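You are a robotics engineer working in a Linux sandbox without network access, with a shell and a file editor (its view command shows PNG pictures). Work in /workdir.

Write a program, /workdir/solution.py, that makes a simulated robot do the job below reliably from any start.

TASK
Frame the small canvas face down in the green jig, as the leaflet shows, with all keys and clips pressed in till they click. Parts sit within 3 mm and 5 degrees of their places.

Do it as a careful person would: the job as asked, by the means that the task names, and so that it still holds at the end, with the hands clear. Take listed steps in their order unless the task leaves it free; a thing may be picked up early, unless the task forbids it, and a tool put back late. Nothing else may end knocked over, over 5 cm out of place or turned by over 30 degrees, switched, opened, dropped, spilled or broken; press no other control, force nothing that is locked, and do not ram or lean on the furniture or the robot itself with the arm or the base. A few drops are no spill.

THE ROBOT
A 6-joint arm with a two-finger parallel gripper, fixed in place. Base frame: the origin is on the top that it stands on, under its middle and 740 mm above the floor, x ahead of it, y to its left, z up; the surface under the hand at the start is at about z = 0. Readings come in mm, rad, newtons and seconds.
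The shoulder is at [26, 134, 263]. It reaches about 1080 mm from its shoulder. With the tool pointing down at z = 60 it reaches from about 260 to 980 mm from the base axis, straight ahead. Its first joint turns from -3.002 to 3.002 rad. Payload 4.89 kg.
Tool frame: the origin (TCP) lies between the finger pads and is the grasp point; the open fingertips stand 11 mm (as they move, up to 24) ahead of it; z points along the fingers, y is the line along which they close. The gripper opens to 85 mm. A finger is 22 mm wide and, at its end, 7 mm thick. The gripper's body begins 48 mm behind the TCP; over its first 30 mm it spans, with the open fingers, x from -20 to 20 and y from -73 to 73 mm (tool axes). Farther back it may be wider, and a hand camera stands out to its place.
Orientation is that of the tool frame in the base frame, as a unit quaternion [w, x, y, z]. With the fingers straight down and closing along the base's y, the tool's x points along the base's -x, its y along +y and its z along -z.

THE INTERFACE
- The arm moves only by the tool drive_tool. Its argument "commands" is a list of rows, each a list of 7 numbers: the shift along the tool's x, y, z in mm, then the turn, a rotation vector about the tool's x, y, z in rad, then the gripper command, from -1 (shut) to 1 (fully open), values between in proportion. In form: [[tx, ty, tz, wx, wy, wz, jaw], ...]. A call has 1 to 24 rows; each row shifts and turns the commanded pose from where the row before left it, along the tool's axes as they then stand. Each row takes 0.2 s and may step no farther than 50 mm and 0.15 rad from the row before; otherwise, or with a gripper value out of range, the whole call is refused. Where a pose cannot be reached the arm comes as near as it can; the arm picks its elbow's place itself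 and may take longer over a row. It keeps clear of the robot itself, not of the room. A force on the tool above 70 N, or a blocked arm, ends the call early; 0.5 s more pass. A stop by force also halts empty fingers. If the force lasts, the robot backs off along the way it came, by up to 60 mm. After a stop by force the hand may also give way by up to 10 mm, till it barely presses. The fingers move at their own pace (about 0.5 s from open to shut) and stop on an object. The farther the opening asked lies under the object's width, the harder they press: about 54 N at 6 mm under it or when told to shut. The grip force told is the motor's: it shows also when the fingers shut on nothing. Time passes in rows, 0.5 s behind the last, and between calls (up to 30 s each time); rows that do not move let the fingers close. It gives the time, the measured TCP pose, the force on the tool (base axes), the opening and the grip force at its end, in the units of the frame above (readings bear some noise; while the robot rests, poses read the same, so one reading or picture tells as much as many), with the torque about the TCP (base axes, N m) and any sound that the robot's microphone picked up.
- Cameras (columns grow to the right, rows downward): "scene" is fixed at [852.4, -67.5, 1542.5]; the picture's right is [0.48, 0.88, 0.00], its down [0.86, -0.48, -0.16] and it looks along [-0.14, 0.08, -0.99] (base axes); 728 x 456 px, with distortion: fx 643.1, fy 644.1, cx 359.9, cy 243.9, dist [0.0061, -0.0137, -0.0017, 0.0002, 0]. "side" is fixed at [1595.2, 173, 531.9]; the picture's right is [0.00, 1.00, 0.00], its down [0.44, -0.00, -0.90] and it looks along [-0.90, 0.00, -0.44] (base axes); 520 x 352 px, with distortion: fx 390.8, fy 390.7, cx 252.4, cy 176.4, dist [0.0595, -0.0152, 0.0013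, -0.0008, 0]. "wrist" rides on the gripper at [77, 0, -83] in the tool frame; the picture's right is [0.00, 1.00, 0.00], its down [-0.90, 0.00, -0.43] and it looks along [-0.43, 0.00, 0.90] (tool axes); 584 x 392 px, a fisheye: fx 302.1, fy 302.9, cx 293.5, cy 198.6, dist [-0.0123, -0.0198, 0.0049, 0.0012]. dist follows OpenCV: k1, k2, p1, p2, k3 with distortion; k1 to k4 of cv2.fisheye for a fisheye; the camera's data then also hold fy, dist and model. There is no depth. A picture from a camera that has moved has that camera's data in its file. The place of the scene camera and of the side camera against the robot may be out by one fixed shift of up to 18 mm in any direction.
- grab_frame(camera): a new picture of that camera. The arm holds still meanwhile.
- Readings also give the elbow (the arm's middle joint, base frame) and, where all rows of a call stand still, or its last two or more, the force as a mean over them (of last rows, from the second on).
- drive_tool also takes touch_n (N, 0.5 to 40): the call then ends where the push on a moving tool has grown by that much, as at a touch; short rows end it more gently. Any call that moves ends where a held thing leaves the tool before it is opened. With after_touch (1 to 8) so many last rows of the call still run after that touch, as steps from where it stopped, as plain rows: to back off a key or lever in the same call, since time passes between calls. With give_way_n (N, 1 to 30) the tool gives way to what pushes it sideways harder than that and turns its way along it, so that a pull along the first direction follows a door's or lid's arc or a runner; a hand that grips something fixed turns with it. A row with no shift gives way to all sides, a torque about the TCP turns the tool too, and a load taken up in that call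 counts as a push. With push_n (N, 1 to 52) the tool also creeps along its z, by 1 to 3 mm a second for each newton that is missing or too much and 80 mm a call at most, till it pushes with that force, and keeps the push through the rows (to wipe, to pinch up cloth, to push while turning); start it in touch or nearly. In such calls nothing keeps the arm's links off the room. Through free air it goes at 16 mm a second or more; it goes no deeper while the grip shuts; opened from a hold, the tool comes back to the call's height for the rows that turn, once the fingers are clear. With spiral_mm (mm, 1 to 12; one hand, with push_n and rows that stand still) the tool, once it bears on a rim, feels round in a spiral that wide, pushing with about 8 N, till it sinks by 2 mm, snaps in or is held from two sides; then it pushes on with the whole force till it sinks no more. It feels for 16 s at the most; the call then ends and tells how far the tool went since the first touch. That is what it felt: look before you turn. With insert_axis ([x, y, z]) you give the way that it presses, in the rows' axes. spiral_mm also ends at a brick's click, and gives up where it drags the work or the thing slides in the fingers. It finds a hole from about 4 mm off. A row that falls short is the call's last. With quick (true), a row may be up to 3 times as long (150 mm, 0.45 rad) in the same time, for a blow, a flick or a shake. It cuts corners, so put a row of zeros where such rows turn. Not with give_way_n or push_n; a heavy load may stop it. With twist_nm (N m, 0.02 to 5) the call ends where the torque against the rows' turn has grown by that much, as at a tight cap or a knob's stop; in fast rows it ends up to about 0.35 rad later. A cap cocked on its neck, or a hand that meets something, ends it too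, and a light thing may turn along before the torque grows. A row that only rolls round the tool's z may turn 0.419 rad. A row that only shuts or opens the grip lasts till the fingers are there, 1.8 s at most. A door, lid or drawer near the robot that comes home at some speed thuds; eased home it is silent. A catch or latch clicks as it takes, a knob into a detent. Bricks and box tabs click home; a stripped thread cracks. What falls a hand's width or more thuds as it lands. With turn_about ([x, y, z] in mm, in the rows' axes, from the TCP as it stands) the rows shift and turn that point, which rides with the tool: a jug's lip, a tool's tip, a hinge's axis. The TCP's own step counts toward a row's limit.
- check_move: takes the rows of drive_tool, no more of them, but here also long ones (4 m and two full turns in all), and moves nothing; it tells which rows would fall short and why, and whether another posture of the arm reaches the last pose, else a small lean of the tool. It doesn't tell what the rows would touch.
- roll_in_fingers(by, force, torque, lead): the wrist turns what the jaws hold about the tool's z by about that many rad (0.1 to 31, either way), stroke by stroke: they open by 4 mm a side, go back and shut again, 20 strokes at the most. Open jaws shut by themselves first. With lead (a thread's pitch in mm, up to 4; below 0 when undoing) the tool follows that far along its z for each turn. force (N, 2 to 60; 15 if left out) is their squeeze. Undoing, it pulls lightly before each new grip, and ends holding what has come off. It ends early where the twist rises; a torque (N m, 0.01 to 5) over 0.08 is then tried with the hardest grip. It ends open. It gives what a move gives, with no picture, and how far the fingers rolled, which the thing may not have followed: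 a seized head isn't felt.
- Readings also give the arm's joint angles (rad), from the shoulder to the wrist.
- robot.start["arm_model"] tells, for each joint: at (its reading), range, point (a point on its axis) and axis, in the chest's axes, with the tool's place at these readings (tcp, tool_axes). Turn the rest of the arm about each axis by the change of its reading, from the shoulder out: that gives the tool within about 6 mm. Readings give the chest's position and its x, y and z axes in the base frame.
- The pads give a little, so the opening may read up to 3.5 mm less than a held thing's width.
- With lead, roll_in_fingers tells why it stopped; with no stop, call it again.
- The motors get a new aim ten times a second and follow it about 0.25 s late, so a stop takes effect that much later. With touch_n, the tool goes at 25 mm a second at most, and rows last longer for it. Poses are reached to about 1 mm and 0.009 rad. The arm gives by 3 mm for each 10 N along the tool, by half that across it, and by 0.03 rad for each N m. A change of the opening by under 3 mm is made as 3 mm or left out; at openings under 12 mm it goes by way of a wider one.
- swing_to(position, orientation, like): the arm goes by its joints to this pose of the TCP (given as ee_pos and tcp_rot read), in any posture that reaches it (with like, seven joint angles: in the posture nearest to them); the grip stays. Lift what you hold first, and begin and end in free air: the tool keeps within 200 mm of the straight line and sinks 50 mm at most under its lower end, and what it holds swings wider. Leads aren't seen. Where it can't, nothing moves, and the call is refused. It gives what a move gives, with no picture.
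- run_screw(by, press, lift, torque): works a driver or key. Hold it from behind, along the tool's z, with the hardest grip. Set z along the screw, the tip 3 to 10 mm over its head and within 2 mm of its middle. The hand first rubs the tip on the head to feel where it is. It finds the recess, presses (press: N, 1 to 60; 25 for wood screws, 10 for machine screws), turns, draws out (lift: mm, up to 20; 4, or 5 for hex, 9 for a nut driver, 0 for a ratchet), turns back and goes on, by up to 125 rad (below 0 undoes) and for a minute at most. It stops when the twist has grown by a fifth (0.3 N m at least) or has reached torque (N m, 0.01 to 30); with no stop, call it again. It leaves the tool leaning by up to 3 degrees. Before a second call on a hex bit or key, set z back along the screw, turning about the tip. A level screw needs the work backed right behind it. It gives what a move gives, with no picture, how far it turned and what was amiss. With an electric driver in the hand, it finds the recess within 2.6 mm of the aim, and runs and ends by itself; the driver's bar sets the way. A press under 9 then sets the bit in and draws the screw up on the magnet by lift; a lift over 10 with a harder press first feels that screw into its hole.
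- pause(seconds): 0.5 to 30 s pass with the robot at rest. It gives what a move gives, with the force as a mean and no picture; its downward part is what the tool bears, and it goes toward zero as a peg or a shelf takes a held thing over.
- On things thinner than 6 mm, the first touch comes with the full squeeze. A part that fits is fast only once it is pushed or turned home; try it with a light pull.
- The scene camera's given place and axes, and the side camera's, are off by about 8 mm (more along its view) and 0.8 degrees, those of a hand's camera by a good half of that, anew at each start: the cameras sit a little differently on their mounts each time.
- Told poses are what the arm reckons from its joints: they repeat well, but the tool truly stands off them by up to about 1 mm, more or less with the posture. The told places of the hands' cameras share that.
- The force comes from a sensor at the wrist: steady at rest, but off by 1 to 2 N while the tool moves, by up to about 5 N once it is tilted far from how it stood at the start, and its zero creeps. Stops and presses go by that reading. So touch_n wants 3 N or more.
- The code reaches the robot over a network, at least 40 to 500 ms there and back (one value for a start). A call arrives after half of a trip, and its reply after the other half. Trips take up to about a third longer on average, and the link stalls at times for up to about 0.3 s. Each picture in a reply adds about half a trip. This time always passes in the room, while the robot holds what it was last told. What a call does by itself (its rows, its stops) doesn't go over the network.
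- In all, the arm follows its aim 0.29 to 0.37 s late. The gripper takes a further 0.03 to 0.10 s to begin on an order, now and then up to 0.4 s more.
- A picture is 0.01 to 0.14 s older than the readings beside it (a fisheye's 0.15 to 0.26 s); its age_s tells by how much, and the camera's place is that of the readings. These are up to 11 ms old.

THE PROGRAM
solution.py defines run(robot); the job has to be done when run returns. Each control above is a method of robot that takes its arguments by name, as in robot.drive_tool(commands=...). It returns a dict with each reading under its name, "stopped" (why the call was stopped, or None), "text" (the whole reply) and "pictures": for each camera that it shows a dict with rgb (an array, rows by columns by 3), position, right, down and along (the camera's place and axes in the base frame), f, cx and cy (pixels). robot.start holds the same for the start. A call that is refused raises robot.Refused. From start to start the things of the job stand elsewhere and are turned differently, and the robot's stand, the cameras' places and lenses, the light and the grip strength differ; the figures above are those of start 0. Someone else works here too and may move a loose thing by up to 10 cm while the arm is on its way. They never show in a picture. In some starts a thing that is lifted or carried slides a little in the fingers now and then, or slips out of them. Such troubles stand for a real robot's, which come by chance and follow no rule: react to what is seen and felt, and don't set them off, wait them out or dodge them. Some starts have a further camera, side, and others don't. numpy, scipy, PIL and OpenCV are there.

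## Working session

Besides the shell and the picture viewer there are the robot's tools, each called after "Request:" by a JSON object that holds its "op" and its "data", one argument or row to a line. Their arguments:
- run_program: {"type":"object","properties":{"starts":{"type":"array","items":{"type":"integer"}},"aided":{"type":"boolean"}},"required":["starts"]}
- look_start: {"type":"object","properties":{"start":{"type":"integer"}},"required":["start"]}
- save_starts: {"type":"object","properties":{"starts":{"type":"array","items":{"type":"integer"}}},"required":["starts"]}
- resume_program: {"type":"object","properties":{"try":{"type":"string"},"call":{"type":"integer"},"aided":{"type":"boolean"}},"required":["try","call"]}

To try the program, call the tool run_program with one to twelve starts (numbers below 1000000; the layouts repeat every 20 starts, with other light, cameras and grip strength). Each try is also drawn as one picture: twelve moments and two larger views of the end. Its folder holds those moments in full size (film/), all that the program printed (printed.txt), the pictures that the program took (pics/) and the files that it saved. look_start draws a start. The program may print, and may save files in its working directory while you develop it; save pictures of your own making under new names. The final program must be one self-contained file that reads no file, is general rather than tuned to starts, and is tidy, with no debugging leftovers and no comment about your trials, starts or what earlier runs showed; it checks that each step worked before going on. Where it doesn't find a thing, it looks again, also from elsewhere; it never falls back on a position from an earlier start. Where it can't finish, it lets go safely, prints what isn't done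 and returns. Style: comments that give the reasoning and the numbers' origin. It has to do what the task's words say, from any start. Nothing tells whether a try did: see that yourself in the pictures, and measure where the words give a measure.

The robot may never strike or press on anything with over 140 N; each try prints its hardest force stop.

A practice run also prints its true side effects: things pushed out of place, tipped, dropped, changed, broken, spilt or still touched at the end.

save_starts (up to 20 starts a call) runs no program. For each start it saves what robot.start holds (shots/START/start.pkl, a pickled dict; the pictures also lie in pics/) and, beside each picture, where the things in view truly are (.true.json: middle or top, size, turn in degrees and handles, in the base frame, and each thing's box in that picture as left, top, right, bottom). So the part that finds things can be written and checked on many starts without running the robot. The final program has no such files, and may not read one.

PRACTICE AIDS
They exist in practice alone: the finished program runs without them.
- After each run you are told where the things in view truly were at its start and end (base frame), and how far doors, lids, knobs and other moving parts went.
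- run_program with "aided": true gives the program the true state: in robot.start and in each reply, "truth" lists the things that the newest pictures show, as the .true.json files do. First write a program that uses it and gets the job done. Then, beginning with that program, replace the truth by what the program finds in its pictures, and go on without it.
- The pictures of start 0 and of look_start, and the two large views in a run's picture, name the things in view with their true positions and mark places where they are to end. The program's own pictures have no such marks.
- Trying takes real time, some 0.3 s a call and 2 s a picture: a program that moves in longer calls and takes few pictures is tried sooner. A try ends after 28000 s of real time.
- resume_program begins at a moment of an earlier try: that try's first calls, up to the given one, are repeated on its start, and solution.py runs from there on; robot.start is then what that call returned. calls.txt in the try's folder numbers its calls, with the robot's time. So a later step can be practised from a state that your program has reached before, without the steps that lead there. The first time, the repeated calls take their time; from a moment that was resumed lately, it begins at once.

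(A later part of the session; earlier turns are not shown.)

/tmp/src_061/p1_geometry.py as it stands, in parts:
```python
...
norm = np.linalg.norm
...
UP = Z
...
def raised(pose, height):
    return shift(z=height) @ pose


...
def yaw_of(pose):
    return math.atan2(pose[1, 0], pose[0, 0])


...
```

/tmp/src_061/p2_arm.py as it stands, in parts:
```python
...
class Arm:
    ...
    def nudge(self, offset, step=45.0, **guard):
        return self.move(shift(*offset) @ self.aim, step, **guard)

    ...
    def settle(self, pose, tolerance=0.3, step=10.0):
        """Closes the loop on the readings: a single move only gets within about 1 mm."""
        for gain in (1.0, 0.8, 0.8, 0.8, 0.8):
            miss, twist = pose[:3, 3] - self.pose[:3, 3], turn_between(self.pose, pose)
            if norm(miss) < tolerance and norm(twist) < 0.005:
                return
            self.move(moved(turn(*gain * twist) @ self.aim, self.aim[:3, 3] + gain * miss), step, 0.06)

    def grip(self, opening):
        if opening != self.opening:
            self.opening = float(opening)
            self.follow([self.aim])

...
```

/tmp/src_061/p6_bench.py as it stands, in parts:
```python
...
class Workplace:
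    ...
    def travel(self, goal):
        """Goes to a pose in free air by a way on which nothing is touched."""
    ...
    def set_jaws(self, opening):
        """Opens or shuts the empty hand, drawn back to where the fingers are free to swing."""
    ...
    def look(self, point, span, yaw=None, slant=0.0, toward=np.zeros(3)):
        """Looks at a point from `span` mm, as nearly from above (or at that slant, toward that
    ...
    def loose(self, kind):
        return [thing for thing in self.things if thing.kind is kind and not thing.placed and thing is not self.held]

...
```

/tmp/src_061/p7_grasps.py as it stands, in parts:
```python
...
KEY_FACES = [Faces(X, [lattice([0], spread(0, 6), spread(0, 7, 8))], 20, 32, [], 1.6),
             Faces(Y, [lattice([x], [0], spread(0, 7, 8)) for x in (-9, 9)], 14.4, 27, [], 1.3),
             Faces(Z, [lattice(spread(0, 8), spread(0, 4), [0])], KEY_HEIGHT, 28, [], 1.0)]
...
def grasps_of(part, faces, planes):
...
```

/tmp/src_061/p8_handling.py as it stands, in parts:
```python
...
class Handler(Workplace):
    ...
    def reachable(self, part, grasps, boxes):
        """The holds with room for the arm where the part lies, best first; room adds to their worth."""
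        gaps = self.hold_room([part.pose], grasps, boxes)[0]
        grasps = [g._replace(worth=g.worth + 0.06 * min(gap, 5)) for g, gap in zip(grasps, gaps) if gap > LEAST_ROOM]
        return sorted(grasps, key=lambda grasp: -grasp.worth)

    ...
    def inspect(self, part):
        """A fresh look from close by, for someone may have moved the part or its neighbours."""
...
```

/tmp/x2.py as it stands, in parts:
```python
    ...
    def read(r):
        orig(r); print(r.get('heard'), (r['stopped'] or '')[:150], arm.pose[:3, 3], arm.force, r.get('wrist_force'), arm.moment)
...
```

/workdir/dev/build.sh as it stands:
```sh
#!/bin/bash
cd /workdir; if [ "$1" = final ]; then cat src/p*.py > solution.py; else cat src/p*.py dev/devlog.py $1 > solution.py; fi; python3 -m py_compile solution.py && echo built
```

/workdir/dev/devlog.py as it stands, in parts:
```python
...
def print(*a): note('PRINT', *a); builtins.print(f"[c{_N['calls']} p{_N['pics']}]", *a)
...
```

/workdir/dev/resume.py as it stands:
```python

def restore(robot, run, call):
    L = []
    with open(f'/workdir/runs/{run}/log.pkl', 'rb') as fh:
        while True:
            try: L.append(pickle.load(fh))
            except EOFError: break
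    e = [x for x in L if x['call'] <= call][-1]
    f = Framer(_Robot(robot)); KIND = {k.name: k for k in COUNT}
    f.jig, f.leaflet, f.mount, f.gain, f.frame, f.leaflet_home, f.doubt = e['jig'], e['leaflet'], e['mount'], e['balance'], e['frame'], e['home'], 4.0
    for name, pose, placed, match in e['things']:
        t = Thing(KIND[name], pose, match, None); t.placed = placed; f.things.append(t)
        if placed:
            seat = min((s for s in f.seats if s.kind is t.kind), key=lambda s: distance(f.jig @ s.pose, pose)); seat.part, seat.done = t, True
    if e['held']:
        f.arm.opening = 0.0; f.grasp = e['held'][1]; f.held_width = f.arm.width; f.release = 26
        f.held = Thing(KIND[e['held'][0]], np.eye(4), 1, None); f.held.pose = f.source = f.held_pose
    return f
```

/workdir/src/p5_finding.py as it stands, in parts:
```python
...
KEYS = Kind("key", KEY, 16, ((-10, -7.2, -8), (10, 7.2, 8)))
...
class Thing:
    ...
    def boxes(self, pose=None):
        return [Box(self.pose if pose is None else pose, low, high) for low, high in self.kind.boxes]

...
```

View /workdir/view/a.jpg

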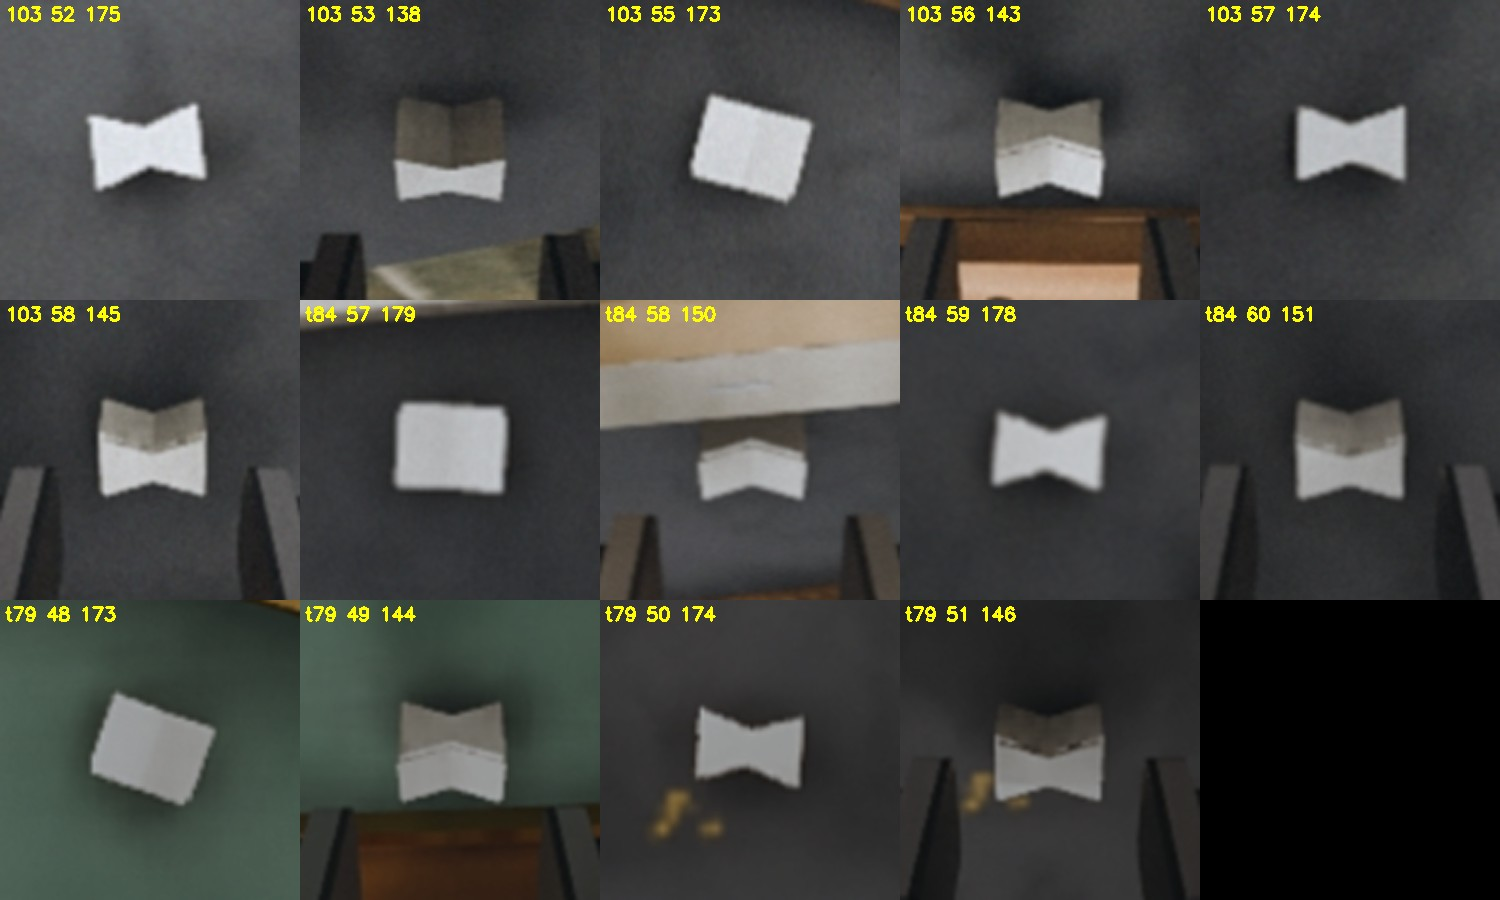

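Request:
{"op": "resume_program", "data": {
  "try": "056_start103",
  "call": 547,
  "aided": true
}}

```text
start 103: the program ran to its end; ended at 789 s after 1 calls; force stops 0; side effects: none; picture: runs/063_start103/film.png
truly, at the start (base frame, mm): long frame moulding middle [409.0, -15.0, 12.0], turned 137.0 degrees; short frame moulding middle [318.0, -176.0, 12.0], turned 132.0 degrees; long frame moulding middle [323.0, -67.0, 12.0], turned -49.0 degrees; short frame moulding middle [231.0, -244.0, 12.0], turned -58.0 degrees; small canvas middle [865.0, 347.0, 9.0], turned 44.0 degrees; dovetail key middle [492.0, 309.0, 8.0], turned 71.0 degrees; canvas clip middle [455.0, 497.0, 7.0], turned 23.0 degrees; dovetail key middle [551.0, 406.0, 8.0], turned -131.0 degrees; canvas clip middle [796.0, 489.0, 7.0], turned -42.0 degrees; dovetail key middle [684.0, 315.0, 8.0], turned 42.0 degrees; canvas clip middle [612.0, 654.0, 7.0], turned 99.0 degrees; dovetail key middle [837.0, 634.0, 8.0], turned -113.0 degrees; canvas clip middle [927.0, 541.0, 7.0], turned -34.0 degrees; leaflet middle [297.0, 334.0, 133.0], turned 48.0 degrees
truly, at the end (base frame, mm): long frame moulding middle [488.0, 220.0, 24.0], turned -135.0 degrees; short frame moulding middle [657.0, 241.0, 24.0], turned 135.0 degrees; long frame moulding middle [636.0, 71.0, 24.0], turned 45.0 degrees; short frame moulding middle [467.0, 50.0, 24.0], turned -45.0 degrees; small canvas middle [865.0, 347.0, 9.0], turned 44.0 degrees; dovetail key middle [736.0, 166.0, 28.0], turned 46.0 degrees; canvas clip middle [662.0, 385.0, 7.0], turned -173.0 degrees; dovetail key middle [584.0, 319.0, 28.0], turned 135.0 degrees; canvas clip middle [796.0, 489.0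, 7.0], turned -42.0 degrees; dovetail key middle [541.0, -29.0, 28.0], turned -45.0 degrees; canvas clip middle [612.0, 654.0, 7.0], turned 99.0 degrees; dovetail key middle [605.0, 556.0, 8.0], turned 90.0 degrees; canvas clip middle [927.0, 541.0, 7.0], turned -34.0 degrees; clip holder middle [693.0, 523.0, 8.0], turned 45.0 degrees; leaflet middle [335.0, 404.0, 133.0], turned 39.0 degrees
[c0 p0] {'name': 'dovetail key', 'centre': [736.0, 166.0, 28.0], 'size': [24.0, 24.0, 16.0], 'yaw': 46.0, 'tilt': 0, 'foot_top_z': [20.0, 36.0]}
[c0 p0] {'name': 'dovetail key', 'centre': [584.0, 319.0, 28.0], 'size': [24.0, 24.0, 16.0], 'yaw': 135.0, 'tilt': 0, 'foot_top_z': [20.0, 36.0]}
[c0 p0] {'name': 'dovetail key', 'centre': [541.0, -29.0, 28.0], 'size': [24.0, 24.0, 16.0], 'yaw': -45.0, 'tilt': 0, 'foot_top_z': [20.0, 36.0]}
[c0 p0] {'name': 'dovetail key', 'centre': [605.0, 556.0, 8.0], 'size': [24.0, 24.0, 16.0], 'yaw': 90.0, 'tilt': 180, 'foot_top_z': [0.0, 16.0]}
```

```bash
cd /workdir; cat src/p8*
```

```text
# ----------------------------------------------------------------------------------------
# Handling: taking, carrying and setting down parts, and making room for that
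# ----------------------------------------------------------------------------------------

Plan = namedtuple("Plan", "part grasp goal worth")
LEAST_ROOM = 0.3  # the holds and the links' balls bring their own margins
# Places to look from, in the jig's axes; from 340 mm up each shows about 450 mm square.
RIGHT_SIDE = [(60, 190), (330, 330), (470, 130), (330, -60)]
LEFT_SIDE = [(-280, 20), (-460, -10), (-250, 260)]


class Handler(Workplace):
    def __init__(self, robot):
        super().__init__(robot)
        self.leaflet_home = None
        self.searched = 0  # looks spent on the part that is wanted now
        self.source = None  # how the held part lay before it was taken
        self.held_width = None  # what the jaws read on it, where it lies square in them
        self.release = 85.0  # the opening that frees it
        self.trim = np.eye(4)  # what the commands must differ by to put it where it is meant

    # ---- planning

    def hold_room(self, poses, grasps, boxes):
        """The room for the arm with each hold (columns) on a part at each pose (rows), and above it."""
        tools = np.asarray(poses)[:, None] @ np.array([grasp.tool for grasp in grasps]).reshape(-1, 4, 4)
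        openings, gap = np.array([grasp.opening for grasp in grasps]), np.zeros(tools.shape[:2])
        for opening in set(openings):
            these = tools[:, openings == opening].reshape(-1, 4, 4)
            gaps = np.minimum(self.room(these, opening, boxes), self.room(raised(these, 45), opening, boxes, 4))
            gap[:, openings == opening] = gaps.reshape(len(tools), -1)
        return gap

    def reachable(self, part, grasps, boxes):
        """The holds with room for the arm where the part lies, best first; room adds to their worth."""
        gaps = self.hold_room([part.pose], grasps, boxes)[0]
        grasps = [g._replace(worth=g.worth + 0.06 * min(gap, 5)) for g, gap in zip(grasps, gaps) if gap > LEAST_ROOM]
        return sorted(grasps, key=lambda grasp: -grasp.worth)

    def can_take(self, part, boxes, rough=True):
        return any(self.reachable(part, grasps_of(part, faces, []), boxes)
                   for faces in [ANY_FACES[part.kind]] + [rough_faces(part)] * rough)

    def plan(self, part, grasps, goals, boxes):
        """The best of the reachable holds that also has room at one of the goals, which are
        listed in order of liking. Little rolling of the wrist is liked too, and a wrist that is
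        not nearly straight, where it moves unsteadily. None if there is no such hold."""
        for first in range(0, len(grasps) if len(goals) else 0, 12):
            some = grasps[first:first + 12]
            room = self.hold_room(goals, some, boxes)
            if room.max() > LEAST_ROOM:
                tools = np.array([part.pose, *goals])[:, None] @ np.array([grasp.tool for grasp in some])
                side, roll = posture(tools.reshape(-1, 4, 4))[0].T[4:].reshape(2, *tools.shape[:2])
                worth = 0.02 * (np.minimum(room, 8) - 8 - np.abs(roll[1:] - roll[0])) + [grasp.worth for grasp in some]
                worth -= np.maximum(0.55 - np.sin(side[1:]), 0)
                worth = np.where(room > LEAST_ROOM, worth - np.linspace(0, 0.2, len(goals))[:, None], -np.inf)
                row, column = np.unravel_index(worth.argmax(), worth.shape)
                return Plan(part, some[column], goals[row], worth.max())
        return None

    def free_spots(self, part, attitude, near, boxes):
        """Poses on the bare bench, nearest first, where the part can be taken from any side."""
        points = apply(self.jig, at_height(lattice(np.arange(-540, 541, 20), np.arange(-160, 421, 20)), 0))
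        reach = norm((points - SHOULDER)[:, :2], axis=1)
        clear = np.min([box.gap(points + 8 * UP) for box in boxes], 0)
        spots, poses = [], []
        for point in sorted(points[(reach > 370) & (reach < 840) & (clear > 42)], key=lambda point: norm(point - near)):
            bearing = math.atan2(*(point - SHOULDER)[1::-1])
            hands = [hand_pose(point + 30 * UP, bearing + yaw) for yaw in (-1.6, 0, 1.6)]
            if any(norm(point - spot) < 55 for spot in spots) or self.room(hands, 32, boxes).min() < 0:
                continue
            turned = [turn(z=rad(yaw)) @ attitude for yaw in (0, 30, -30, 60, -60, 90, -90, 135, -135, 180)]
            if part.kind.small:
                here = [part.kind.look.resting(pose, point) for pose in turned]
            else:
                here = [pose for pose in (level(point, yaw_of(pose)) for pose in turned)
                        if on_bench(self.jig, part.points(pose), 20).all()
                        and all(box.gap(part.points(pose)).min() > 20 for box in boxes)]
            spots += [point] * bool(here)
            poses += here
            if len(spots) >= 10:
                break
        return poses

    def plan_aside(self, part, boxes, avoid=(), pick=list):
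        """A plan to lay a part on one of the free spots that `pick` leaves. A key is stood
        upright on the way and a clip laid on its side, where a hold allows that."""
        up = part.pose[2, :3]
        ways = [(new_up, ANY_FACES[part.kind]) for new_up in HANDY_WAYS_UP[part.kind] if new_up @ up > -0.5]
        ways.sort(key=lambda way: -way[0] @ up)
        ways += [(new_up, KNOB_FACES) for new_up in TOPPLING if part.kind is CLIPS and up[2] < -0.9]
        ways += [(up, ANY_FACES[part.kind] + rough_faces(part))] * part.kind.small
        for new_up, faces in ways:
            planes = [ground_plane(part.kind, new_up, 0.9)] if part.kind.small else []
            grasps = self.reachable(part, grasps_of(part, faces, planes), boxes)
            spots = self.free_spots(part, righted(part.pose, new_up), part.point, boxes + list(avoid)) if grasps else []
            plan = spots and self.plan(part, grasps, pick(spots), boxes)
            if plan:
                return plan
        return None

    # ---- finding a part again

    def inspect(self, part):
        """A fresh look from close by, for someone may have moved the part or its neighbours."""
        if not part.kind.small:
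            self.set_jaws(85)
        view = self.look(part.point, 175 if part.kind.small else 320)
        self.update(view, [KEYS, CLIPS] if part.kind.small else COUNT, part)
        self.screen(view, part.kind)
        by_edges = part.kind is CLIPS and (part.failures < 2 or part.view is not view)
        pose = self.hanging_clip(view, part.point) if by_edges else None
        part.hanging = pose is not None
        if part.hanging:
            part.seen(pose, 0.9)
            return
        if part.view is not view:
            if part.best > 0.85 or not part.kind.small:
                self.forget(part)
                self.search_near(part.point)
            part.doubts, part.failures = part.doubts + 2, part.failures + 2
            raise Failed(f"a {part.kind.name} was not where it had been")
        if part.kind.small and (part.match < 0.9 or part.failures >= 1):
            self.size_up(part)
        if part.kind is CLIPS and part.pose[2, 2] < -0.9:
            part.pose = pin_end(view, part.pose)

    def size_up(self, part):
        """A second look, from the side: it shows how a small part leans or hangs on something,
        and that a splash of paint is flat. After each failure another side is taken."""
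        for count in round(part.failures) + np.arange(3):
            side = apply(turn(z=2.4 * count), self.leaflet[:3, 1])
            views = [part.view, self.screen(self.look(part.point, 150, slant=0.6, toward=0.4 * side), part.kind)]
            one, other = (view.pose[:3, 3] - part.point for view in views)
            if one @ other < math.cos(rad(20)) * norm(one) * norm(other):  # else they tell no depth
                break
        resting = fit_solid(part.kind.look, part.pose, views, (2, 2, 0, 0, 0, 0.1))
        leaning = fit_freely(part.kind.look, part.pose, views)
        pose, match = resting if resting[1] > leaning[1] - 0.045 else leaning
        # A part in the shade matches badly; once nothing better turns up, the jaws may try it.
        if max(match, leaning[1]) < max(0.78 - 0.04 * part.doubts, 0.62):
            part.doubts, part.failures = part.doubts + 1, part.failures + 1
            raise Failed(f"what seemed to be a {part.kind.name} does not look like one")
        # Nothing lies deeper than the bench; such an error is one along the line of sight.
        sight = apply(pose, part.kind.middle) - part.view.pose[:3, 3]
        part.pose = shift(*sight * max(0, -apply(pose, part.kind.look.corners)[:, 2].min()) / sight[2]) @ pose

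    def forget(self, part):
        if part in self.things:
            self.things.remove(part)

    def search_near(self, point):
        self.set_jaws(85)
        self.update(self.look(point * [1, 1, 0], 340))

    def search(self, kind):
        """Looks over the bench till a part of this kind turns up: from above, then under the
        leaflet's edges, then from nearer and aslant."""
        sides = LEFT_SIDE + RIGHT_SIDE if kind in (LONG, SHORT) else RIGHT_SIDE + LEFT_SIDE
        looks = [(spot, {}) for spot in sides + [(0, 0)]]
        for edge, inward in (((220, 110, 0), -X), ((-220, 110, 0), X), ((0, -10, 0), Y), ((0, 210, 0), -Y)):
            looks.append((apply(inv(self.jig) @ self.leaflet, edge)[:2],
                          dict(span=240, slant=0.4, toward=self.leaflet[:3, :3] @ inward)))
        looks += [(spot, dict(span=260, slant=0.3)) for spot in lattice([0, 220, -220, 440, -440], [0, 190, -140, 360])]
        for _ in looks:
            # The longer the search has lasted, the less is asked of what is worth a closer look.
            least = np.interp(self.searched, [0, 8, 12, len(looks)], [0.75, 0.62, 0.6, 0.5])
            most = 1 + self.searched // 8
            likely = [part for part in self.loose(kind) if part.best > 0.85 and part.doubts < 5]
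            missing = COUNT[kind] - len(likely) - sum(thing.placed and thing.kind is kind for thing in self.things)
            if likely and missing <= 0 or any(part.best > least and part.failures < most for part in self.loose(kind)):
                return
            spot, how = looks[self.searched % len(looks)]
            self.searched += 1
            self.survey([spot], **how)
        if not self.loose(kind):
            raise Failed(f"no {kind.name} is to be found")

    # ---- taking and setting down

    def take(self, part, grasp):
        """Looks once more from just above the part, then closes the jaws on it."""
        self.set_jaws(grasp.opening)
        hover = self.hover_height(part, grasp)
        self.travel(raised(part.pose @ grasp.tool, hover))
        if part.hanging:  # seen aslant, the knob hides the edges that it was found by
            return self.close_on(part, grasp)
        view = self.screen(self.snap(), part.kind)
        look = part.kind.close_look
        if part.kind.small:
            pose, match = fit_solid(look, part.pose, [view], (1.5, 1.5, 0, 0, 0, 0.1), 3)
            pose, _ = fit_solid(look, pose, [part.view, view], (1.5, 1.5, 0, 0, 0, 0.1))
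        else:
            pose, match, _ = fit_outline(look, part.pose, [view], (1.5, 1.5, 0, 0, 0, 0.01), (3, 2, 1.5))
        if match < 0.4 or distance(pose, part.pose) > 5:
            part.failures += 0.3
            raise Failed(f"a {part.kind.name} was not where it had been")
        part.pose = pose
        self.close_on(part, grasp)

    def hover_height(self, part, grasp):
        """How far over its hold the hand has the fingertips 12 mm above the part."""
        return part.points()[:, 2].max() + 12 - apply(part.pose @ grasp.tool, finger_points(grasp.opening))[:, 2].min()

    def close_on(self, part, grasp):
        arm, tool, hover = self.arm, part.pose @ grasp.tool, self.hover_height(part, grasp)
        arm.settle(raised(tool, hover), 0.5)
        above = arm.aim
        try:
            if arm.nudge((2.5 - hover) * UP, 3.0, touch_n=4) and arm.pose[2, 3] > tool[2, 3] + 3.5:
                raise Failed(f"the fingers met something beside a {part.kind.name}")
            arm.settle(tool, 0.4, 2.0)
            arm.grip(0)
            # The pads give, so the opening may read up to 3.5 mm short.
            if not max(grasp.width - 3.5, 0.4) < arm.width < (grasp.width + 1.5 if grasp.width else grasp.opening - 2):
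                raise Failed(f"the jaws did not close on a {part.kind.name} as they should")
        except Failed:
            part.failures += 1
            arm.grip(grasp.opening)
            arm.move(above, 10)
            raise
        # Closing has centred the part and squared it to the pads; the rest is as measured.
        off = inv(tool) @ arm.pose
        self.grasp = grasp.tool @ shift(off[0, 3], 0, off[2, 3]) @ turn(y=turn_between(np.eye(4), off)[1])
        self.held, self.source, self.release, self.searched = part, part.pose, grasp.opening, 0
        self.held_width = arm.width if grasp.width else None
        part.seen(part.pose, 0.95)

    @property
    def held_pose(self):
        return self.arm.pose @ inv(self.grasp)

    def feel_hold(self):
        if self.arm.width < 0.8 or self.held_width and abs(self.arm.width - self.held_width) > 1.5:
            self.held_width = None
            raise Failed(f"a {self.held.kind.name} has slipped in the fingers")

    def bring(self, pose):
        """Carries the held part to about a pose in free air. A large part may have slid or turned
        in the plane of the pads, so it is looked at. Of a small one the camera sees too little
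        to tell; there the feel of putting it in has to do."""
        self.travel(pose @ self.grasp)
        self.feel_hold()
        kind, reckoned = self.held.kind, self.held_pose
        if kind.small:
            return
        closing = np.abs(self.grasp[:3, 1])
        leeway = np.r_[np.interp(closing, [0, 1], [4, 1]), np.interp(closing, [0, 1], [0.004, 0.06])]
        view, found, least = self.snap(), reckoned, 0.6
        for look in dict.fromkeys([kind.close_look, kind.look]):
            pose, share, _ = fit_outline(look, reckoned, [view], leeway, (8, 5, 3, 2, 1.5))
            # The jaws centre the part, so a fit that has it off to one side has found a wrong edge.
            if share > least and abs(closing @ apply(inv(reckoned), pose[:3, 3])) < 2:
                found, least = pose, share + 0.05  # the coarser outline has to fit clearly better
        # A moulding's place is told by its width in the picture, which is only good to 2 mm.
        if kind is not PICTURE and distance(found, reckoned) < 2.5:
            found = moved(found, reckoned[:3, 3])
        self.grasp = inv(found) @ self.arm.pose

    def poise(self, pose):
        """Puts the held part exactly at a pose nearby."""
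        self.arm.settle(pose @ self.grasp)
        self.trim = self.arm.aim @ inv(pose @ self.grasp)

    def guide(self, pose, step, **guard):
        """Moves the poised part on, `step` mm a row."""
        return self.arm.move(self.trim @ pose @ self.grasp, step, step / 100, **guard)

    def let_go(self):
        part, arm = self.held, self.arm
        part.pose = self.held_pose
        arm.grip(self.release)
        self.held = None
        arm.nudge(22 * UP, 8)

    def set_down(self, goal):
        self.bring(raised(goal, 14))
        self.poise(raised(goal, 14))
        self.guide(raised(goal, -1), 2.5, touch_n=4)
        self.let_go()

    def set_aside(self, part, avoid=()):
        self.inspect(part)
        plan = self.plan_aside(part, self.boxes(part), avoid)
        if not plan:
            part.failures += 1
            raise Failed(f"a {part.kind.name} is in the way and out of reach")
        self.take(part, plan.grasp)
        self.set_down(plan.goal)

    def in_the_way(self, boxes):
        return [thing for thing in self.things if thing.credit > 0.76 and not thing.placed and thing.kind is not RACK
                and min(box.gap(thing.points()).min() for box in boxes) < 0]

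    def recover(self, trouble):
        """After a failed step: the hand free, empty and in the air, and a lost part looked for."""
        arm, part = self.arm, self.held
        if not part:
            return self.back_off()
        part.pose = self.held_pose
        arm.lift_off(15)
        if arm.width < 0.8 or "left the tool" in trouble:
            self.held = None
            self.forget(part)
            self.search_near(part.point)
        else:
            part.failures += 0.5
            self.put_back()

    def put_back(self):
        """Lays the held part on a free spot, the same side up as before, or where it was."""
        part = self.held
        goals = self.free_spots(part, righted(part.pose, self.source[2, :3]), part.point, self.boxes()) + [self.source]
        room = self.room(np.array(goals) @ self.grasp, self.release, self.boxes(), -1)
        for goal in [goal for goal, gap in zip(goals, room) if gap > 0][:3] + [self.source]:
            try:
                return self.set_down(goal)
            except Failed:
                if self.arm.stopped:
                    raise
        raise Failed(f"there is no way to set the {part.kind.name} down")

    # ---- the leaflet

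    def locate_leaflet(self):
        """Looks at the leaflet from in front."""
        self.set_jaws(85)
        for x, span in ((60, 330), (150, 300), (0, 380)):
            try:
                view = self.look(apply(self.leaflet @ BOARD, (x, 130, 0)), span, slant=0.7, toward=self.leaflet[:3, 1])
            except Failed:
                self.back_off()
                continue
            pose, share = find_leaflet([view], self.jig, self.leaflet)
            if share > 0.7:
                self.leaflet = pose
                return

    def leaflet_places(self):
        """Other places for the leaflet: square behind the jig, or turned as it is now."""
        now = inv(self.jig) @ self.leaflet
        places = [level((x, y, 0), yaw) for x, y, yaw in
                  lattice(np.arange(-80, 201, 15), np.arange(170, 276, 15), np.radians([-6, 0, 6]))]
        places += [shift(x, y) @ now for x, y in lattice(np.arange(-90, 151, 15), np.arange(-60, 61, 15))]
        return self.jig @ np.array(places)

    def leaflet_ways(self, places):
        """Ways to the places, straight or round one corner: [(cost, stops)], shortest first."""
        now, ways = inv(self.jig) @ self.leaflet, []
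        for place in inv(self.jig) @ places:
            cost = distance(now, place) + 150 * norm(turn_between(now, place))
            ways.append((cost, [place]))
            for corner in ((now[0, 3], place[1, 3], 0), (place[0, 3], now[1, 3], 0)):
                if min(norm(corner - now[:3, 3]), norm(corner - place[:3, 3])) > 20:
                    ways.append((cost + 30, [moved(place, corner), place]))
        return [(cost, [self.jig @ stop for stop in stops]) for cost, stops in sorted(ways, key=lambda way: way[0])]

    def leaflet_path(self, stops, step):
        return [pose for a, b in zip([self.leaflet] + stops, stops) for pose in line(a, b, step, step / 500)]

    def swept(self, stops):
        return [Box(pose, (-BOARD_WIDTH / 2, 0, 0), (BOARD_WIDTH / 2, FOOT_DEPTH, 30))
                for pose in [self.leaflet] + self.leaflet_path(stops, 20)]

    def run_into(self, swept):
        """The loose parts that the leaflet would come too near to; it may move off from one."""
        gaps = [(thing, [box.gap(thing.points()).min() for box in swept])
                for thing in self.things
                if thing.credit > 0.76 and not thing.placed and norm(thing.point - swept[0].pose[:3, 3]) < 600]
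        return [thing for thing, gap in gaps if min(gap) < min(6, gap[0] - 1)]

    def leaflet_grasp(self, stops):
        """A hold on the board's top edge that the arm can keep all the way, or None."""
        path = [self.leaflet] + self.leaflet_path(stops, 40)
        others = self.boxes(leaflet=False)
        edge = BOARD @ shift(0, BOARD_LENGTH - 24 + finger_reach(3), -1.5) @ turn(x=math.pi / 2)  # 24 mm of overlap
        tools = np.array([edge @ shift(x) @ turn(z=flip) for x in (80, 30, 130, -20, 180) for flip in (0, math.pi)])
        room = np.min([self.room(pose @ tools @ shift(z=-back), 40, others + leaflet_boxes(pose, 0))
                       for pose in path for back in (0, 50)], 0)
        return tools[(np.minimum(room, 10) - 0.3 * np.arange(len(tools))).argmax()] if room.max() > 1 else None

    def shift_leaflet(self, places, helps, part=None):
        """Slides the leaflet to the nearest of the places that `helps`, judged by the boxes of
        all things with the leaflet there. The `part` that it is done for is not among these."""
        self.locate_leaflet()
        fixed = self.fixtures() + [box for thing in self.things if thing.kind is RACK for box in thing.boxes()]
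        body = np.vstack([box.points(30) for box in leaflet_boxes(np.eye(4), 0)])

        def clearance(poses):
            points = np.vstack([apply(pose, body) for pose in poses])
            return np.array([box.gap(points).min() for box in fixed])

        least = np.minimum(np.minimum(clearance([self.leaflet]), clearance([self.leaflet_home])) - 1, 4)
        verdicts, best = {}, None
        for cost, stops in self.leaflet_ways(places):
            if best and cost > best[0]:
                break
            if not verdicts.get(stops[-1].tobytes(), True) or any(clearance(self.leaflet_path(stops, 30)) < least):
                continue
            moving = self.run_into(self.swept(stops))
            cost += sum(70 if thing.kind.small else 200 for thing in moving)
            if best and cost > best[0]:
                continue
            place = stops[-1].tobytes()
            if place not in verdicts:
                verdicts[place] = helps(self.boxes(part, *moving, leaflet=False) + leaflet_boxes(stops[-1], 8))
            if verdicts[place] and self.leaflet_grasp(stops) is not None:
                best = cost, stops
        if not best:
            raise Failed("there is no better place for the leaflet")
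        self.slide_leaflet(best[1])

    def slide_leaflet(self, stops):
        """The leaflet stays on the bench all the way, so it cannot be dropped."""
        arm = self.arm
        swept, after = self.swept(stops), leaflet_boxes(stops[-1], 8)
        # Parts that it would run into or hem in go first; one that cannot be taken is pushed along.
        near = self.in_the_way([Box(stops[-1], (-300, -80, 0), (300, 260, 50))])
        hemmed = [thing for thing in near if thing.kind.small
                  and not self.can_take(thing, self.boxes(thing, leaflet=False) + after, rough=False)]
        for thing in dict.fromkeys(self.run_into(swept) + hemmed):
            movable = thing.failures < 2 and thing.kind is not RACK
            if movable and self.plan_aside(thing, self.boxes(thing), swept + after):
                self.set_aside(thing, swept + after)
        tool = self.leaflet_grasp(stops)
        if tool is None:
            raise Failed("the leaflet is out of reach")
        self.set_jaws(40)
        self.travel(self.leaflet @ tool @ shift(z=-50))
        try:
            if arm.move(self.leaflet @ tool, 4, touch_n=4):
                raise Failed("the fingers met the leaflet")
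            arm.grip(0)
            if not 1 < arm.width < 6:
                raise Failed("the jaws did not close on the leaflet")
            tool = inv(self.leaflet) @ arm.aim
            try:
                if arm.follow(np.array(self.leaflet_path(stops, 5)) @ tool, touch_n=12):
                    raise Failed("the leaflet met something")
            finally:
                foot = arm.pose @ inv(tool)
                self.leaflet = level(foot[:3, 3] * [1, 1, 0], yaw_of(foot))
        finally:
            arm.grip(40)
            arm.move(arm.aim @ shift(z=-50), 10)
        self.locate_leaflet()
```

```bash
cd /workdir; cat src/p6*; cat > /tmp/x3.py <<'E'

exec(open('/workdir/dev/resume.py').read())
def run(robot):
    f = restore(robot, '056_start103', 547); arm = f.arm
    key = min(f.loose(KEYS), key=lambda t: norm(t.point - [605, 556, 8]))
    f.inspect(key); print(key.pose.round(2))
    yaw = yaw_of(key.pose)
    grasps = f.reachable(key, grasps_of(key, KEY_FACES[:1], []), f.boxes(key))
    ups = [g for g in grasps if (key.pose @ g.tool)[2, 2] < -0.999]
    tool = key.pose @ ups[0].tool
    tool[:3, 3] = key.point * [1, 1, 0] + (16 + 24) * UP
    f.set_jaws(28); f.travel(raised(tool, 12)); arm.settle(raised(tool, 3))
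    for depth in np.arange(-1.0, 4.1, 0.35):
        arm.settle(raised(tool, -depth), 0.15, 2.0)
        z = arm.pose[2, 3]
        arm.grip(17); w = arm.width; F = arm.force; z2 = arm.pose[2, 3]
        arm.grip(28)
        print(f'{depth:.2f} z {z:.1f} {z2:.1f} w {w} F {F}')
    arm.nudge(30 * UP, 10); f.set_jaws(85)
    for span, slant, t in ((120, 0.9, X), (120, 1.2, Y), (120, 1.2, -X), (110, 0.6, Y), (110, 0, Y)):
        try: f.look(key.point, span, slant=slant, toward=t)
        except Failed as e: print(e)
    print([t for t in f.truth if 'key' in t['name']][-1])
E
dev/build.sh /tmp/x3.py
```

```text
# ----------------------------------------------------------------------------------------
# The workplace: what stands where, looking about and getting about
# ----------------------------------------------------------------------------------------

SIGHT = np.array([-math.sin(rad(18)), 0, math.cos(rad(18))])  # middle of the view past the fingers
DETOURS = [(0, 0), (260, 40), (0, -130), (-230, -110), (380, 200)]  # round the leaflet, in the jig's axes
COUNT = {LONG: 2, SHORT: 2, RACK: 1, PICTURE: 1, KEYS: 4, CLIPS: 4}


def leaflet_boxes(pose, doubt):
    """Board, foot and the struts behind the board, grown by the doubt in their place."""
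    half = BOARD_WIDTH / 2
    return [Box(pose @ BOARD, (-half, 0, -3), (half, BOARD_LENGTH, 0), doubt),
            Box(pose, (-half - doubt, -doubt, 0), (half + doubt, FOOT_DEPTH + doubt, 3)),
            Box(pose, (-half + 60, 100, 0), (half - 60, 165, 170))]


def smallest_gap(boxes, centres, radii):
    """For each pose's balls, the smallest gap to the boxes; beyond 50 mm is of no interest."""
    gap = np.full(len(centres), 50.0)
    low, high = (centres - radii[:, None]).min(0), (centres + radii[:, None]).max(0)
    for box in boxes:
        near = np.all((low < box.pose[:3, 3] + box.extent + 12) & (high > box.pose[:3, 3] - box.extent - 12), 1)
        if near.any():
            gap = np.minimum(gap, (box.gap(centres[:, near]) - radii[near]).min(1))
    return gap


class Workplace:
    def __init__(self, robot):
        self.robot, self.arm = robot, Arm(robot)
        self.mount, self.gain = np.eye(4), 1.0
        self.jig = self.leaflet = None
        self.doubt = 15.0  # in the leaflet's place, till the camera is calibrated
        self.things = []
        self.held = self.grasp = None  # the part in the hand, and the tool's pose in its axes

    # ---- room to move

    def fixtures(self):
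        """The jig, the robot's base plate and the chest behind the bench (160 high)."""
        blocks = [Box(self.jig, *np.sort([low * corner, high * corner], 0)) for corner in lattice([-1, 1], [-1, 1], [1])
                  for low, high in ((np.array([105, 125, 0]), np.array([174, 144, BLOCK_TOP])),
                                    (np.array([155, 75, 0]), np.array([174, 144, BLOCK_TOP])))]
        return blocks + [Box(self.jig, (-180, -150, 0), (180, 150, PLATE_TOP)), BASE_PLATE,
                         Box(self.jig, (-410, 472, 0), (410, 1100, 165))]

    def boxes(self, *skip, leaflet=True):
        boxes = self.fixtures() + (leaflet_boxes(self.leaflet, self.doubt) if leaflet else [])
        return boxes + [box for thing in self.things if thing.credit > 0.66 and thing not in (*skip, self.held)
                        for box in thing.boxes()]

    def swing_range(self, boxes):
        """How far the first joint can turn either way before the shoulder, which sticks out
        at the height of the leaflet's top, would meet something."""
        now = posture(self.arm.aim[None])[0][0, 0]
        swings = now + 0.01 * np.arange(-300, 301)
        shoulder = SHOULDER + SHOULDER_OFFSET * np.c_[-np.sin(swings), np.cos(swings), 0 * swings]
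        gap = np.min([box.gap(shoulder) for box in boxes if box.pose[2, 3] + box.extent[2] > 160], 0)
        blocked = swings[gap < min(SHOULDER_RADIUS + LINK_MARGIN, gap[300] - 0.5)]
        return blocked[blocked < now].max(initial=-3), blocked[blocked > now].min(initial=3)

    def room(self, poses, opening, boxes, spare=0.0, load=np.zeros((0, 3))):
        """The smallest gap between the robot and anything else at each pose; -99 out of range.
        The hand, and the points of a load (tool frame), are taken `spare` mm larger."""
        poses = np.asarray(poses)
        joints, links, sizes = posture(poses)
        least, most = self.swing_range(boxes)
        valid = np.flatnonzero(in_range(joints) & (joints[:, 0] > least) & (joints[:, 0] < most))
        gap = np.full(len(poses), -99.0)
        if len(valid):
            hand = np.vstack([hand_balls(opening), at_height(load, 0)])
            points = hand[:, :3] @ poses[valid, :3, :3].transpose(0, 2, 1) + poses[valid, None, :3, 3]
            centres, radii = np.concatenate([links[valid], points], 1), np.r_[sizes + LINK_MARGIN, hand[:, 3] + spare]
            height = (centres[..., 2] - radii).min(1)
            gap[valid] = np.minimum(smallest_gap(boxes, centres, radii), np.where(height < 0, height, np.inf))
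            own = np.flatnonzero(hand[:, 3])
            balls = np.concatenate([links[valid, -WRIST_BALLS:], points[:, own]], 1)
            gap[valid[~clear_of_itself(links[valid], balls, np.r_[sizes[-WRIST_BALLS:], hand[own, 3]])]] = -99.0
        return gap

    def ground_at(self, point):
        """Height of what a small part would lie on there."""
        boxes = self.fixtures()[:-2] + leaflet_boxes(self.leaflet, -8)[1:2]
        boxes += [box for thing in self.things if not thing.kind.small and thing is not self.held
                  for box in thing.boxes()]
        heights = np.arange(0.0, 60.0, 0.5)
        column = np.c_[np.tile(point[:2], (len(heights), 1)), heights]
        return heights[np.min([box.gap(column) for box in boxes], 0) <= 0.01].max(initial=0.0)

    def routes(self, start, goal, hanging, room):
        """Lists of stops between two poses, the low and direct ones first: a part that slips
        should not fall far. `hanging` are the points of hand and load, in the tool frame."""
        def lifted(pose, height):
            return raised(pose, max(0.0, height - apply(pose, hanging)[:, 2].min()))

        def bearing(point):
            return math.atan2(*(point - SHOULDER)[1::-1])

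        @lru_cache(None)
        def over(end, height):
            """The stop over an end; where straight up is tight, the hand backs out along its
            fingers. If the end itself is tight, the way out may be as tight."""
            pose = (start, goal)[end]
            least = min(room([pose], 0), 0) - 0.5
            stops = (lifted(pose @ shift(z=-back), height) for back in (0, 40, 80))
            tight = None
            for stop in (stop for stop in stops if room(line(pose, stop, 15.0), 0) >= least):
                if room([stop], 5) >= 0:
                    return stop
                tight = stop if tight is None else tight
            return tight

        low = 32.0 if self.held else 56.0  # over mouldings on the bench; over clips on the frame
        middle = tool_poses(posture(np.array([start, goal]))[0].mean(0)[None])[0]
        detours = list(apply(self.jig, at_height(DETOURS, 0)))
        for heights, vias in (((low, 45, 56, 90), [None]), ((45, 70), detours), ((170, 310), [None] + detours)):
            for height in sorted({max(h, low) for h in heights}):
                for first, last in dict.fromkeys([(height, height), (low, height), (height, low)]):
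                    up, top = over(0, first), over(1, last)
                    for via in vias if up is not None and top is not None else ():
                        if via is None:
                            yield [up, top]
                            continue
                        for like in (middle, start, goal):
                            attitude = turn(z=bearing(via) - bearing(like[:3, 3])) @ like
                            yield [up, lifted(moved(attitude, via + UP * min(up[2, 3], top[2, 3])), height), top]

    def travel(self, goal):
        """Goes to a pose in free air by a way on which nothing is touched."""
        arm = self.arm
        arm.rezero()
        opening, boxes = max(arm.width, 0.0), self.boxes()
        load = self.held.points(inv(self.grasp)) if self.held else np.zeros((0, 3))
        hanging = np.vstack([finger_points(opening), load])
        step, angle = (30.0, 0.1) if self.held else (45.0, 0.13)

        def room(poses, spare):
            return self.room(poses, opening, boxes, spare, load).min()

        refusals = 0
        for stops in self.routes(arm.aim, goal, hanging, room):
            if not np.isfinite(posture(np.array(stops))[0]).all():
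                continue
            # The arm lags 0.3 s and cuts corners, so it halts for a row at each.
            across = [pose for a, b in zip(stops, stops[1:]) for pose in (*glide(a, b, hanging, step, angle), b)]
            if room(across, 5) < min(0.0, room(stops[:1], 5) - 0.5, max(room(stops[-1:], 5) - 0.5, -4)):
                continue
            path = [*line(arm.aim, stops[0], 20.0), stops[0]] * int(distance(arm.aim, stops[0]) > 0.5) + across
            path += [stops[-1], *line(stops[-1], goal, 15.0)] * int(distance(stops[-1], goal) > 0.5)
            if arm.can_follow(path):
                arm.follow(path)
                return
            refusals += 1
            if refusals > 5:
                break
        raise Failed("no clear way")

    def set_jaws(self, opening):
        """Opens or shuts the empty hand, drawn back to where the fingers are free to swing."""
        arm, boxes = self.arm, self.boxes()
        stops = [raised(arm.aim @ shift(z=-back), up)
                 for up, back in sorted(lattice([0, 15, 35, 70], [0, 30, 60]), key=sum)]
        if opening != arm.opening:
            gaps = np.min([self.room(stops, width, boxes, 2) for width in np.linspace(arm.opening, opening, 8)], 0)
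            least = min(self.room([arm.aim], arm.opening, boxes)[0], 0) - 0.5
            for stop, gap in zip(stops, gaps) if gaps[0] <= 0 else ():
                if gap > 0 and self.room(line(arm.aim, stop, 15.0), arm.opening, boxes).min() >= least:
                    arm.move(stop, 20)
                    break
            arm.grip(opening)

    # ---- looking

    def snap(self):
        """A picture from the hand. It is up to 0.26 s old, so the arm rests first."""
        self.arm.rest(1)
        view = View(self.robot.grab_frame(camera="wrist")["pictures"]["wrist"], self.mount, self.gain)
        view.hide_hand(self.arm.pose, self.arm.width)
        return view

    def look(self, point, span, yaw=None, slant=0.0, toward=np.zeros(3)):
        """Looks at a point from `span` mm, as nearly from above (or at that slant, toward that
        side) as the room allows, else from farther off. A yaw says which way is up in the picture."""
        poses, costs = [], []
        for heading, lean in lattice(np.radians(range(0, 360, 15)), np.radians([-68, -55, -42, -30, -18, -5, 8, 22])):
            pose = hand_pose((0, 0, 0), heading, lean)
            wanted = norm(turn_between(self.arm.aim, pose)) * 0.1 if yaw is None else 1 - math.cos(heading - yaw)
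            wanted += abs(abs(lean + rad(18)) - slant) - toward @ pose[:3, :3] @ SIGHT
            for far in (1.0, 1.35, 1.8):
                poses.append(moved(pose, point - pose[:3, :3] @ (HAND_CAMERA + far * span * SIGHT)))
                costs.append(wanted + 1.2 * (far - 1))
        costs = np.where(self.room(poses, self.arm.opening, self.boxes(), 6) > 0, costs, np.inf)
        for _ in range(4):
            if not np.isfinite(costs.min()):
                break
            pose = poses[costs.argmin()]
            try:
                self.travel(pose)
                return self.snap()
            except Failed:
                if self.arm.stopped:
                    raise
                costs[[distance(pose, other) < 0.4 * span for other in poses]] = np.inf
        raise Failed("no place to look from")

    def screen(self, view, kind):
        """Takes the leaflet out of a picture: it is as white as a key, and has clips printed on it.
        Only its blank foot stays for clips, which may lie on it. The base plate goes too, as it may
        hide a moulding's end."""
        view.usable = view.field.copy()
        for box in leaflet_boxes(self.leaflet, 1.5)[:1 if kind is CLIPS else 2] + [BASE_PLATE]:
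            view.hide_sheet(box)
        return view

    def hanging_clip(self, view, point):
        """The pose of a clip near a point that hangs with its tab on a ledge and its pin over the
        edge, or None. From above it mirrors the lamp and is as pale as wood, so only edges tell."""
        heights = {self.ground_at(point + spot) for spot in circle(0, 0, 18, 0, 8)}
        for height in sorted(height for height in heights if height >= PIN_LENGTH):
            pose = find_tab(view, find_knob(view, np.r_[point[:2], height]) - UP)
            if pose is not None:
                under_pin, under_tab = (self.ground_at(apply(pose, x * X)) for x in (0, 20))
                if under_tab == height and under_pin <= height - PIN_LENGTH:
                    return pose
        return None

    def loose(self, kind):
        return [thing for thing in self.things if thing.kind is kind and not thing.placed and thing is not self.held]

    def update(self, view, kinds=COUNT, focus=None):
        """Brings the list of loose things up to date with what a picture shows well."""
        def well_seen(thing):
            points = np.vstack([thing.points(), thing.point + lattice([-20, 20], [-20, 20], [0])])
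            return (view.shows(view.project(points)).mean() > 0.95 and not hidden(thing.point)
                    and norm((thing.point - view.pose[:3, 3])[:2]) < 0.6 * view.pose[2, 3])

        def hidden(point):
            ray = np.linspace(point, view.pose[:3, 3], 60)
            return min(box.gap(ray).min() for box in leaflet_boxes(self.leaflet, 4) + [BASE_PLATE]) < 4

        def ruled_out(kind, point):
            sight = (point - view.pose[:3, 3]) / norm(point - view.pose[:3, 3])
            known = [(thing.point, 17) for thing in self.things if thing.placed and thing.kind is kind]
            known += [(key.point, 10) for key in self.loose(KEYS) if key.view is view and key.match > 0.85]
            known += [(screw, 6) for screw in apply(self.jig, SCREWS)]
            return any(norm(np.cross(spot - point, sight)) < radius for spot, radius in known)

        def merge(found, sorts):
            for new in found:
                new.sure = well_seen(new)
            for old in sorted((thing for kind in sorts for thing in self.loose(kind)), key=lambda t: t is not focus):
                same = [new for new in found if new.kind is old.kind and norm(new.point - old.point) < old.kind.apart]
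                if same:
                    new = same[0]
                    found.remove(new)
                    if new.sure or old is focus or new.match > old.match and not old.sure:
                        old.seen(new.pose, new.match)
                        old.sure, old.view = new.sure, view
                elif well_seen(old) and not (old.kind.small and (old.doubts or old is focus)):
                    self.things.remove(old)  # doubtful spots are kept, or they would be found anew
            self.things += found
            for kind in sorts:  # with all of a kind accounted for, poor matches are something else
                if sum(t.kind is kind and (t.placed or t.sure and t.credit > 0.88) for t in self.things) >= COUNT[kind]:
                    self.things = [t for t in self.things
                                   if t not in self.loose(kind) or t.credit > 0.88 or t.doubts or t is focus]

        large = [kind for kind in kinds if not kind.small]
        if large:
            taken = self.fixtures()[:8] + [box for thing in self.things if thing.placed for box in thing.boxes()]
            merge(find_large(self.screen(view, large[0]), self.jig, large, taken), large)
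        for kind in kinds:
            if kind.small:
                merge(find_small(self.screen(view, kind), self.jig, kind, self.ground_at, ruled_out), [kind])

    def survey(self, spots, span=340, **how):
        self.set_jaws(85)
        for x, y in spots:
            try:
                self.update(self.look(apply(self.jig, (x, y, 0)), span, **how))
            except Failed as trouble:
                print("could not look at a part of the bench:", trouble)
                self.back_off()

    def back_off(self):
        """After a stop: straight up a little, so that the next way starts in free air."""
        if self.arm.stopped:
            self.arm.nudge(25 * UP, 10)

    # ---- first bearings

    def look_round(self, swing):
        """Three pictures all round from 420 mm up, well above the leaflet. Only the hand rolls:
        a swing of the arm could push the leaflet over with the shoulder."""
        arm = self.arm

        def lookout(angle, roll):
            return shift(*SHOULDER[:2]) @ turn(z=angle) @ hand_pose((520, SIDE_OFFSET, 420), roll)

        now = posture(arm.pose[None])[0][0]
        arm.move(raised(arm.aim, max(0.0, 340 - arm.aim[2, 3])))
        arm.move(lookout(now[0], -now[5]))
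        rolls = np.array([-2.1, 0, 2.1]) * (1 if now[5] > 0 else -1)
        count = 1 + math.ceil(max(abs(swing - now[0]) / 0.08, abs(rolls[0] + now[5]) / 0.1))
        arm.follow([lookout(*x) for x in np.linspace((now[0], -now[5]), (swing, rolls[0]), count)])
        views = []
        for roll in rolls:
            arm.move(lookout(swing, roll))
            views.append(self.snap())
        return views

    def regrade(self, views, factor):
        self.gain = self.gain * factor
        for view in views:
            view.rgb *= np.float32(factor)

    def get_bearings(self):
        """Finds the jig and the leaflet. The bench's grey then sets the pictures' brightness,
        and the leaflet's paper their white."""
        self.arm.grip(85)
        swing = posture(self.arm.pose[None])[0][0, 0]
        for _ in range(4):
            views = self.look_round(swing)
            self.jig = find_jig(views)
            if self.jig is not None:
                # From a little left of the jig the leaflet's face is seen, not its back.
                beside = math.atan2(*(self.jig[:3, 3] - SHOULDER)[1::-1]) + 0.15
                if swing <= beside + 0.1:
                    break
                swing = beside
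            else:
                swing += math.copysign(0.4, 0.5 - swing)  # on toward the middle of the bench
        if self.jig is None:
            raise Failed("the jig was not found")
        around = ground_grid(self.jig, (700, 430), 6.0)
        greys = [grey[shown] for grey, shown in (view.from_above(view.channel((0, 1, 0)), around) for view in views)]
        self.regrade(views, BENCH_GREY / np.percentile(np.concatenate(greys), 20))
        self.leaflet, _ = find_leaflet(views, self.jig)
        page = ground_grid(self.leaflet @ BOARD @ shift(y=BOARD_LENGTH / 2), (BOARD_WIDTH - 40, BOARD_LENGTH - 40), 10)
        paper = np.vstack([rgb[shown] for rgb, shown in (view.from_above(view.rgb, page) for view in views)])
        paper = np.median(paper[paper[:, 1] >= np.median(paper[:, 1])], 0) if len(paper) else np.ones(3)
        self.regrade(views, paper[1] / paper)
        if apply(inv(self.jig), self.leaflet[:3, 3])[1] < 0:
            self.jig = self.jig @ turn(z=math.pi)
        return views

    def calibrate(self, views):
        """The hand camera sits about 5 mm and half a degree off its told place. The jig's
        blocks, seen from all round, near and far, show by how much. Looks that are barred by
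        the doubt in the leaflet's place are made up for once that is known better."""
        plan = [((0, 0), 300, 0, 0), ((140, 110), 150, 0.8, 0.4), ((0, 0), 270, 1.6, 0.3),  # spot, span, yaw, slant
                ((140, -110), 150, -0.6, 0), ((0, 0), 270, -1.6, 0.3), ((140, -110), 150, -2.6, 0.4),
                ((0, 0), 300, -3.1, 0)]
        high, views = views, list(views)
        for _ in range(2):
            barred = []
            for (x, y), span, yaw, slant in plan:
                try:
                    views.append(self.look(apply(self.jig, (x, y, BLOCK_TOP)), span, yaw_of(self.jig) + yaw, slant))
                except Failed:
                    self.back_off()
                    barred.append(((x, y), span, yaw, slant))
            self.jig, share, change = fit_outline(JIG, self.jig, views, (8, 8, 0, 0, 0, 0.03),
                                                  (10, 8, 5, 3, 2, 1.5, 1.5), (5, 5, 5, 0.01, 0.01, 0.01))
            self.mount = self.mount @ change
            for view in views:
                view.pose = view.told @ self.mount
            self.leaflet, _ = find_leaflet(high, self.jig, self.leaflet)
            self.doubt, plan = 4.0, barred
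        if share < 0.6:
            raise Failed("the camera could not be calibrated on the jig")
        return views


built
```

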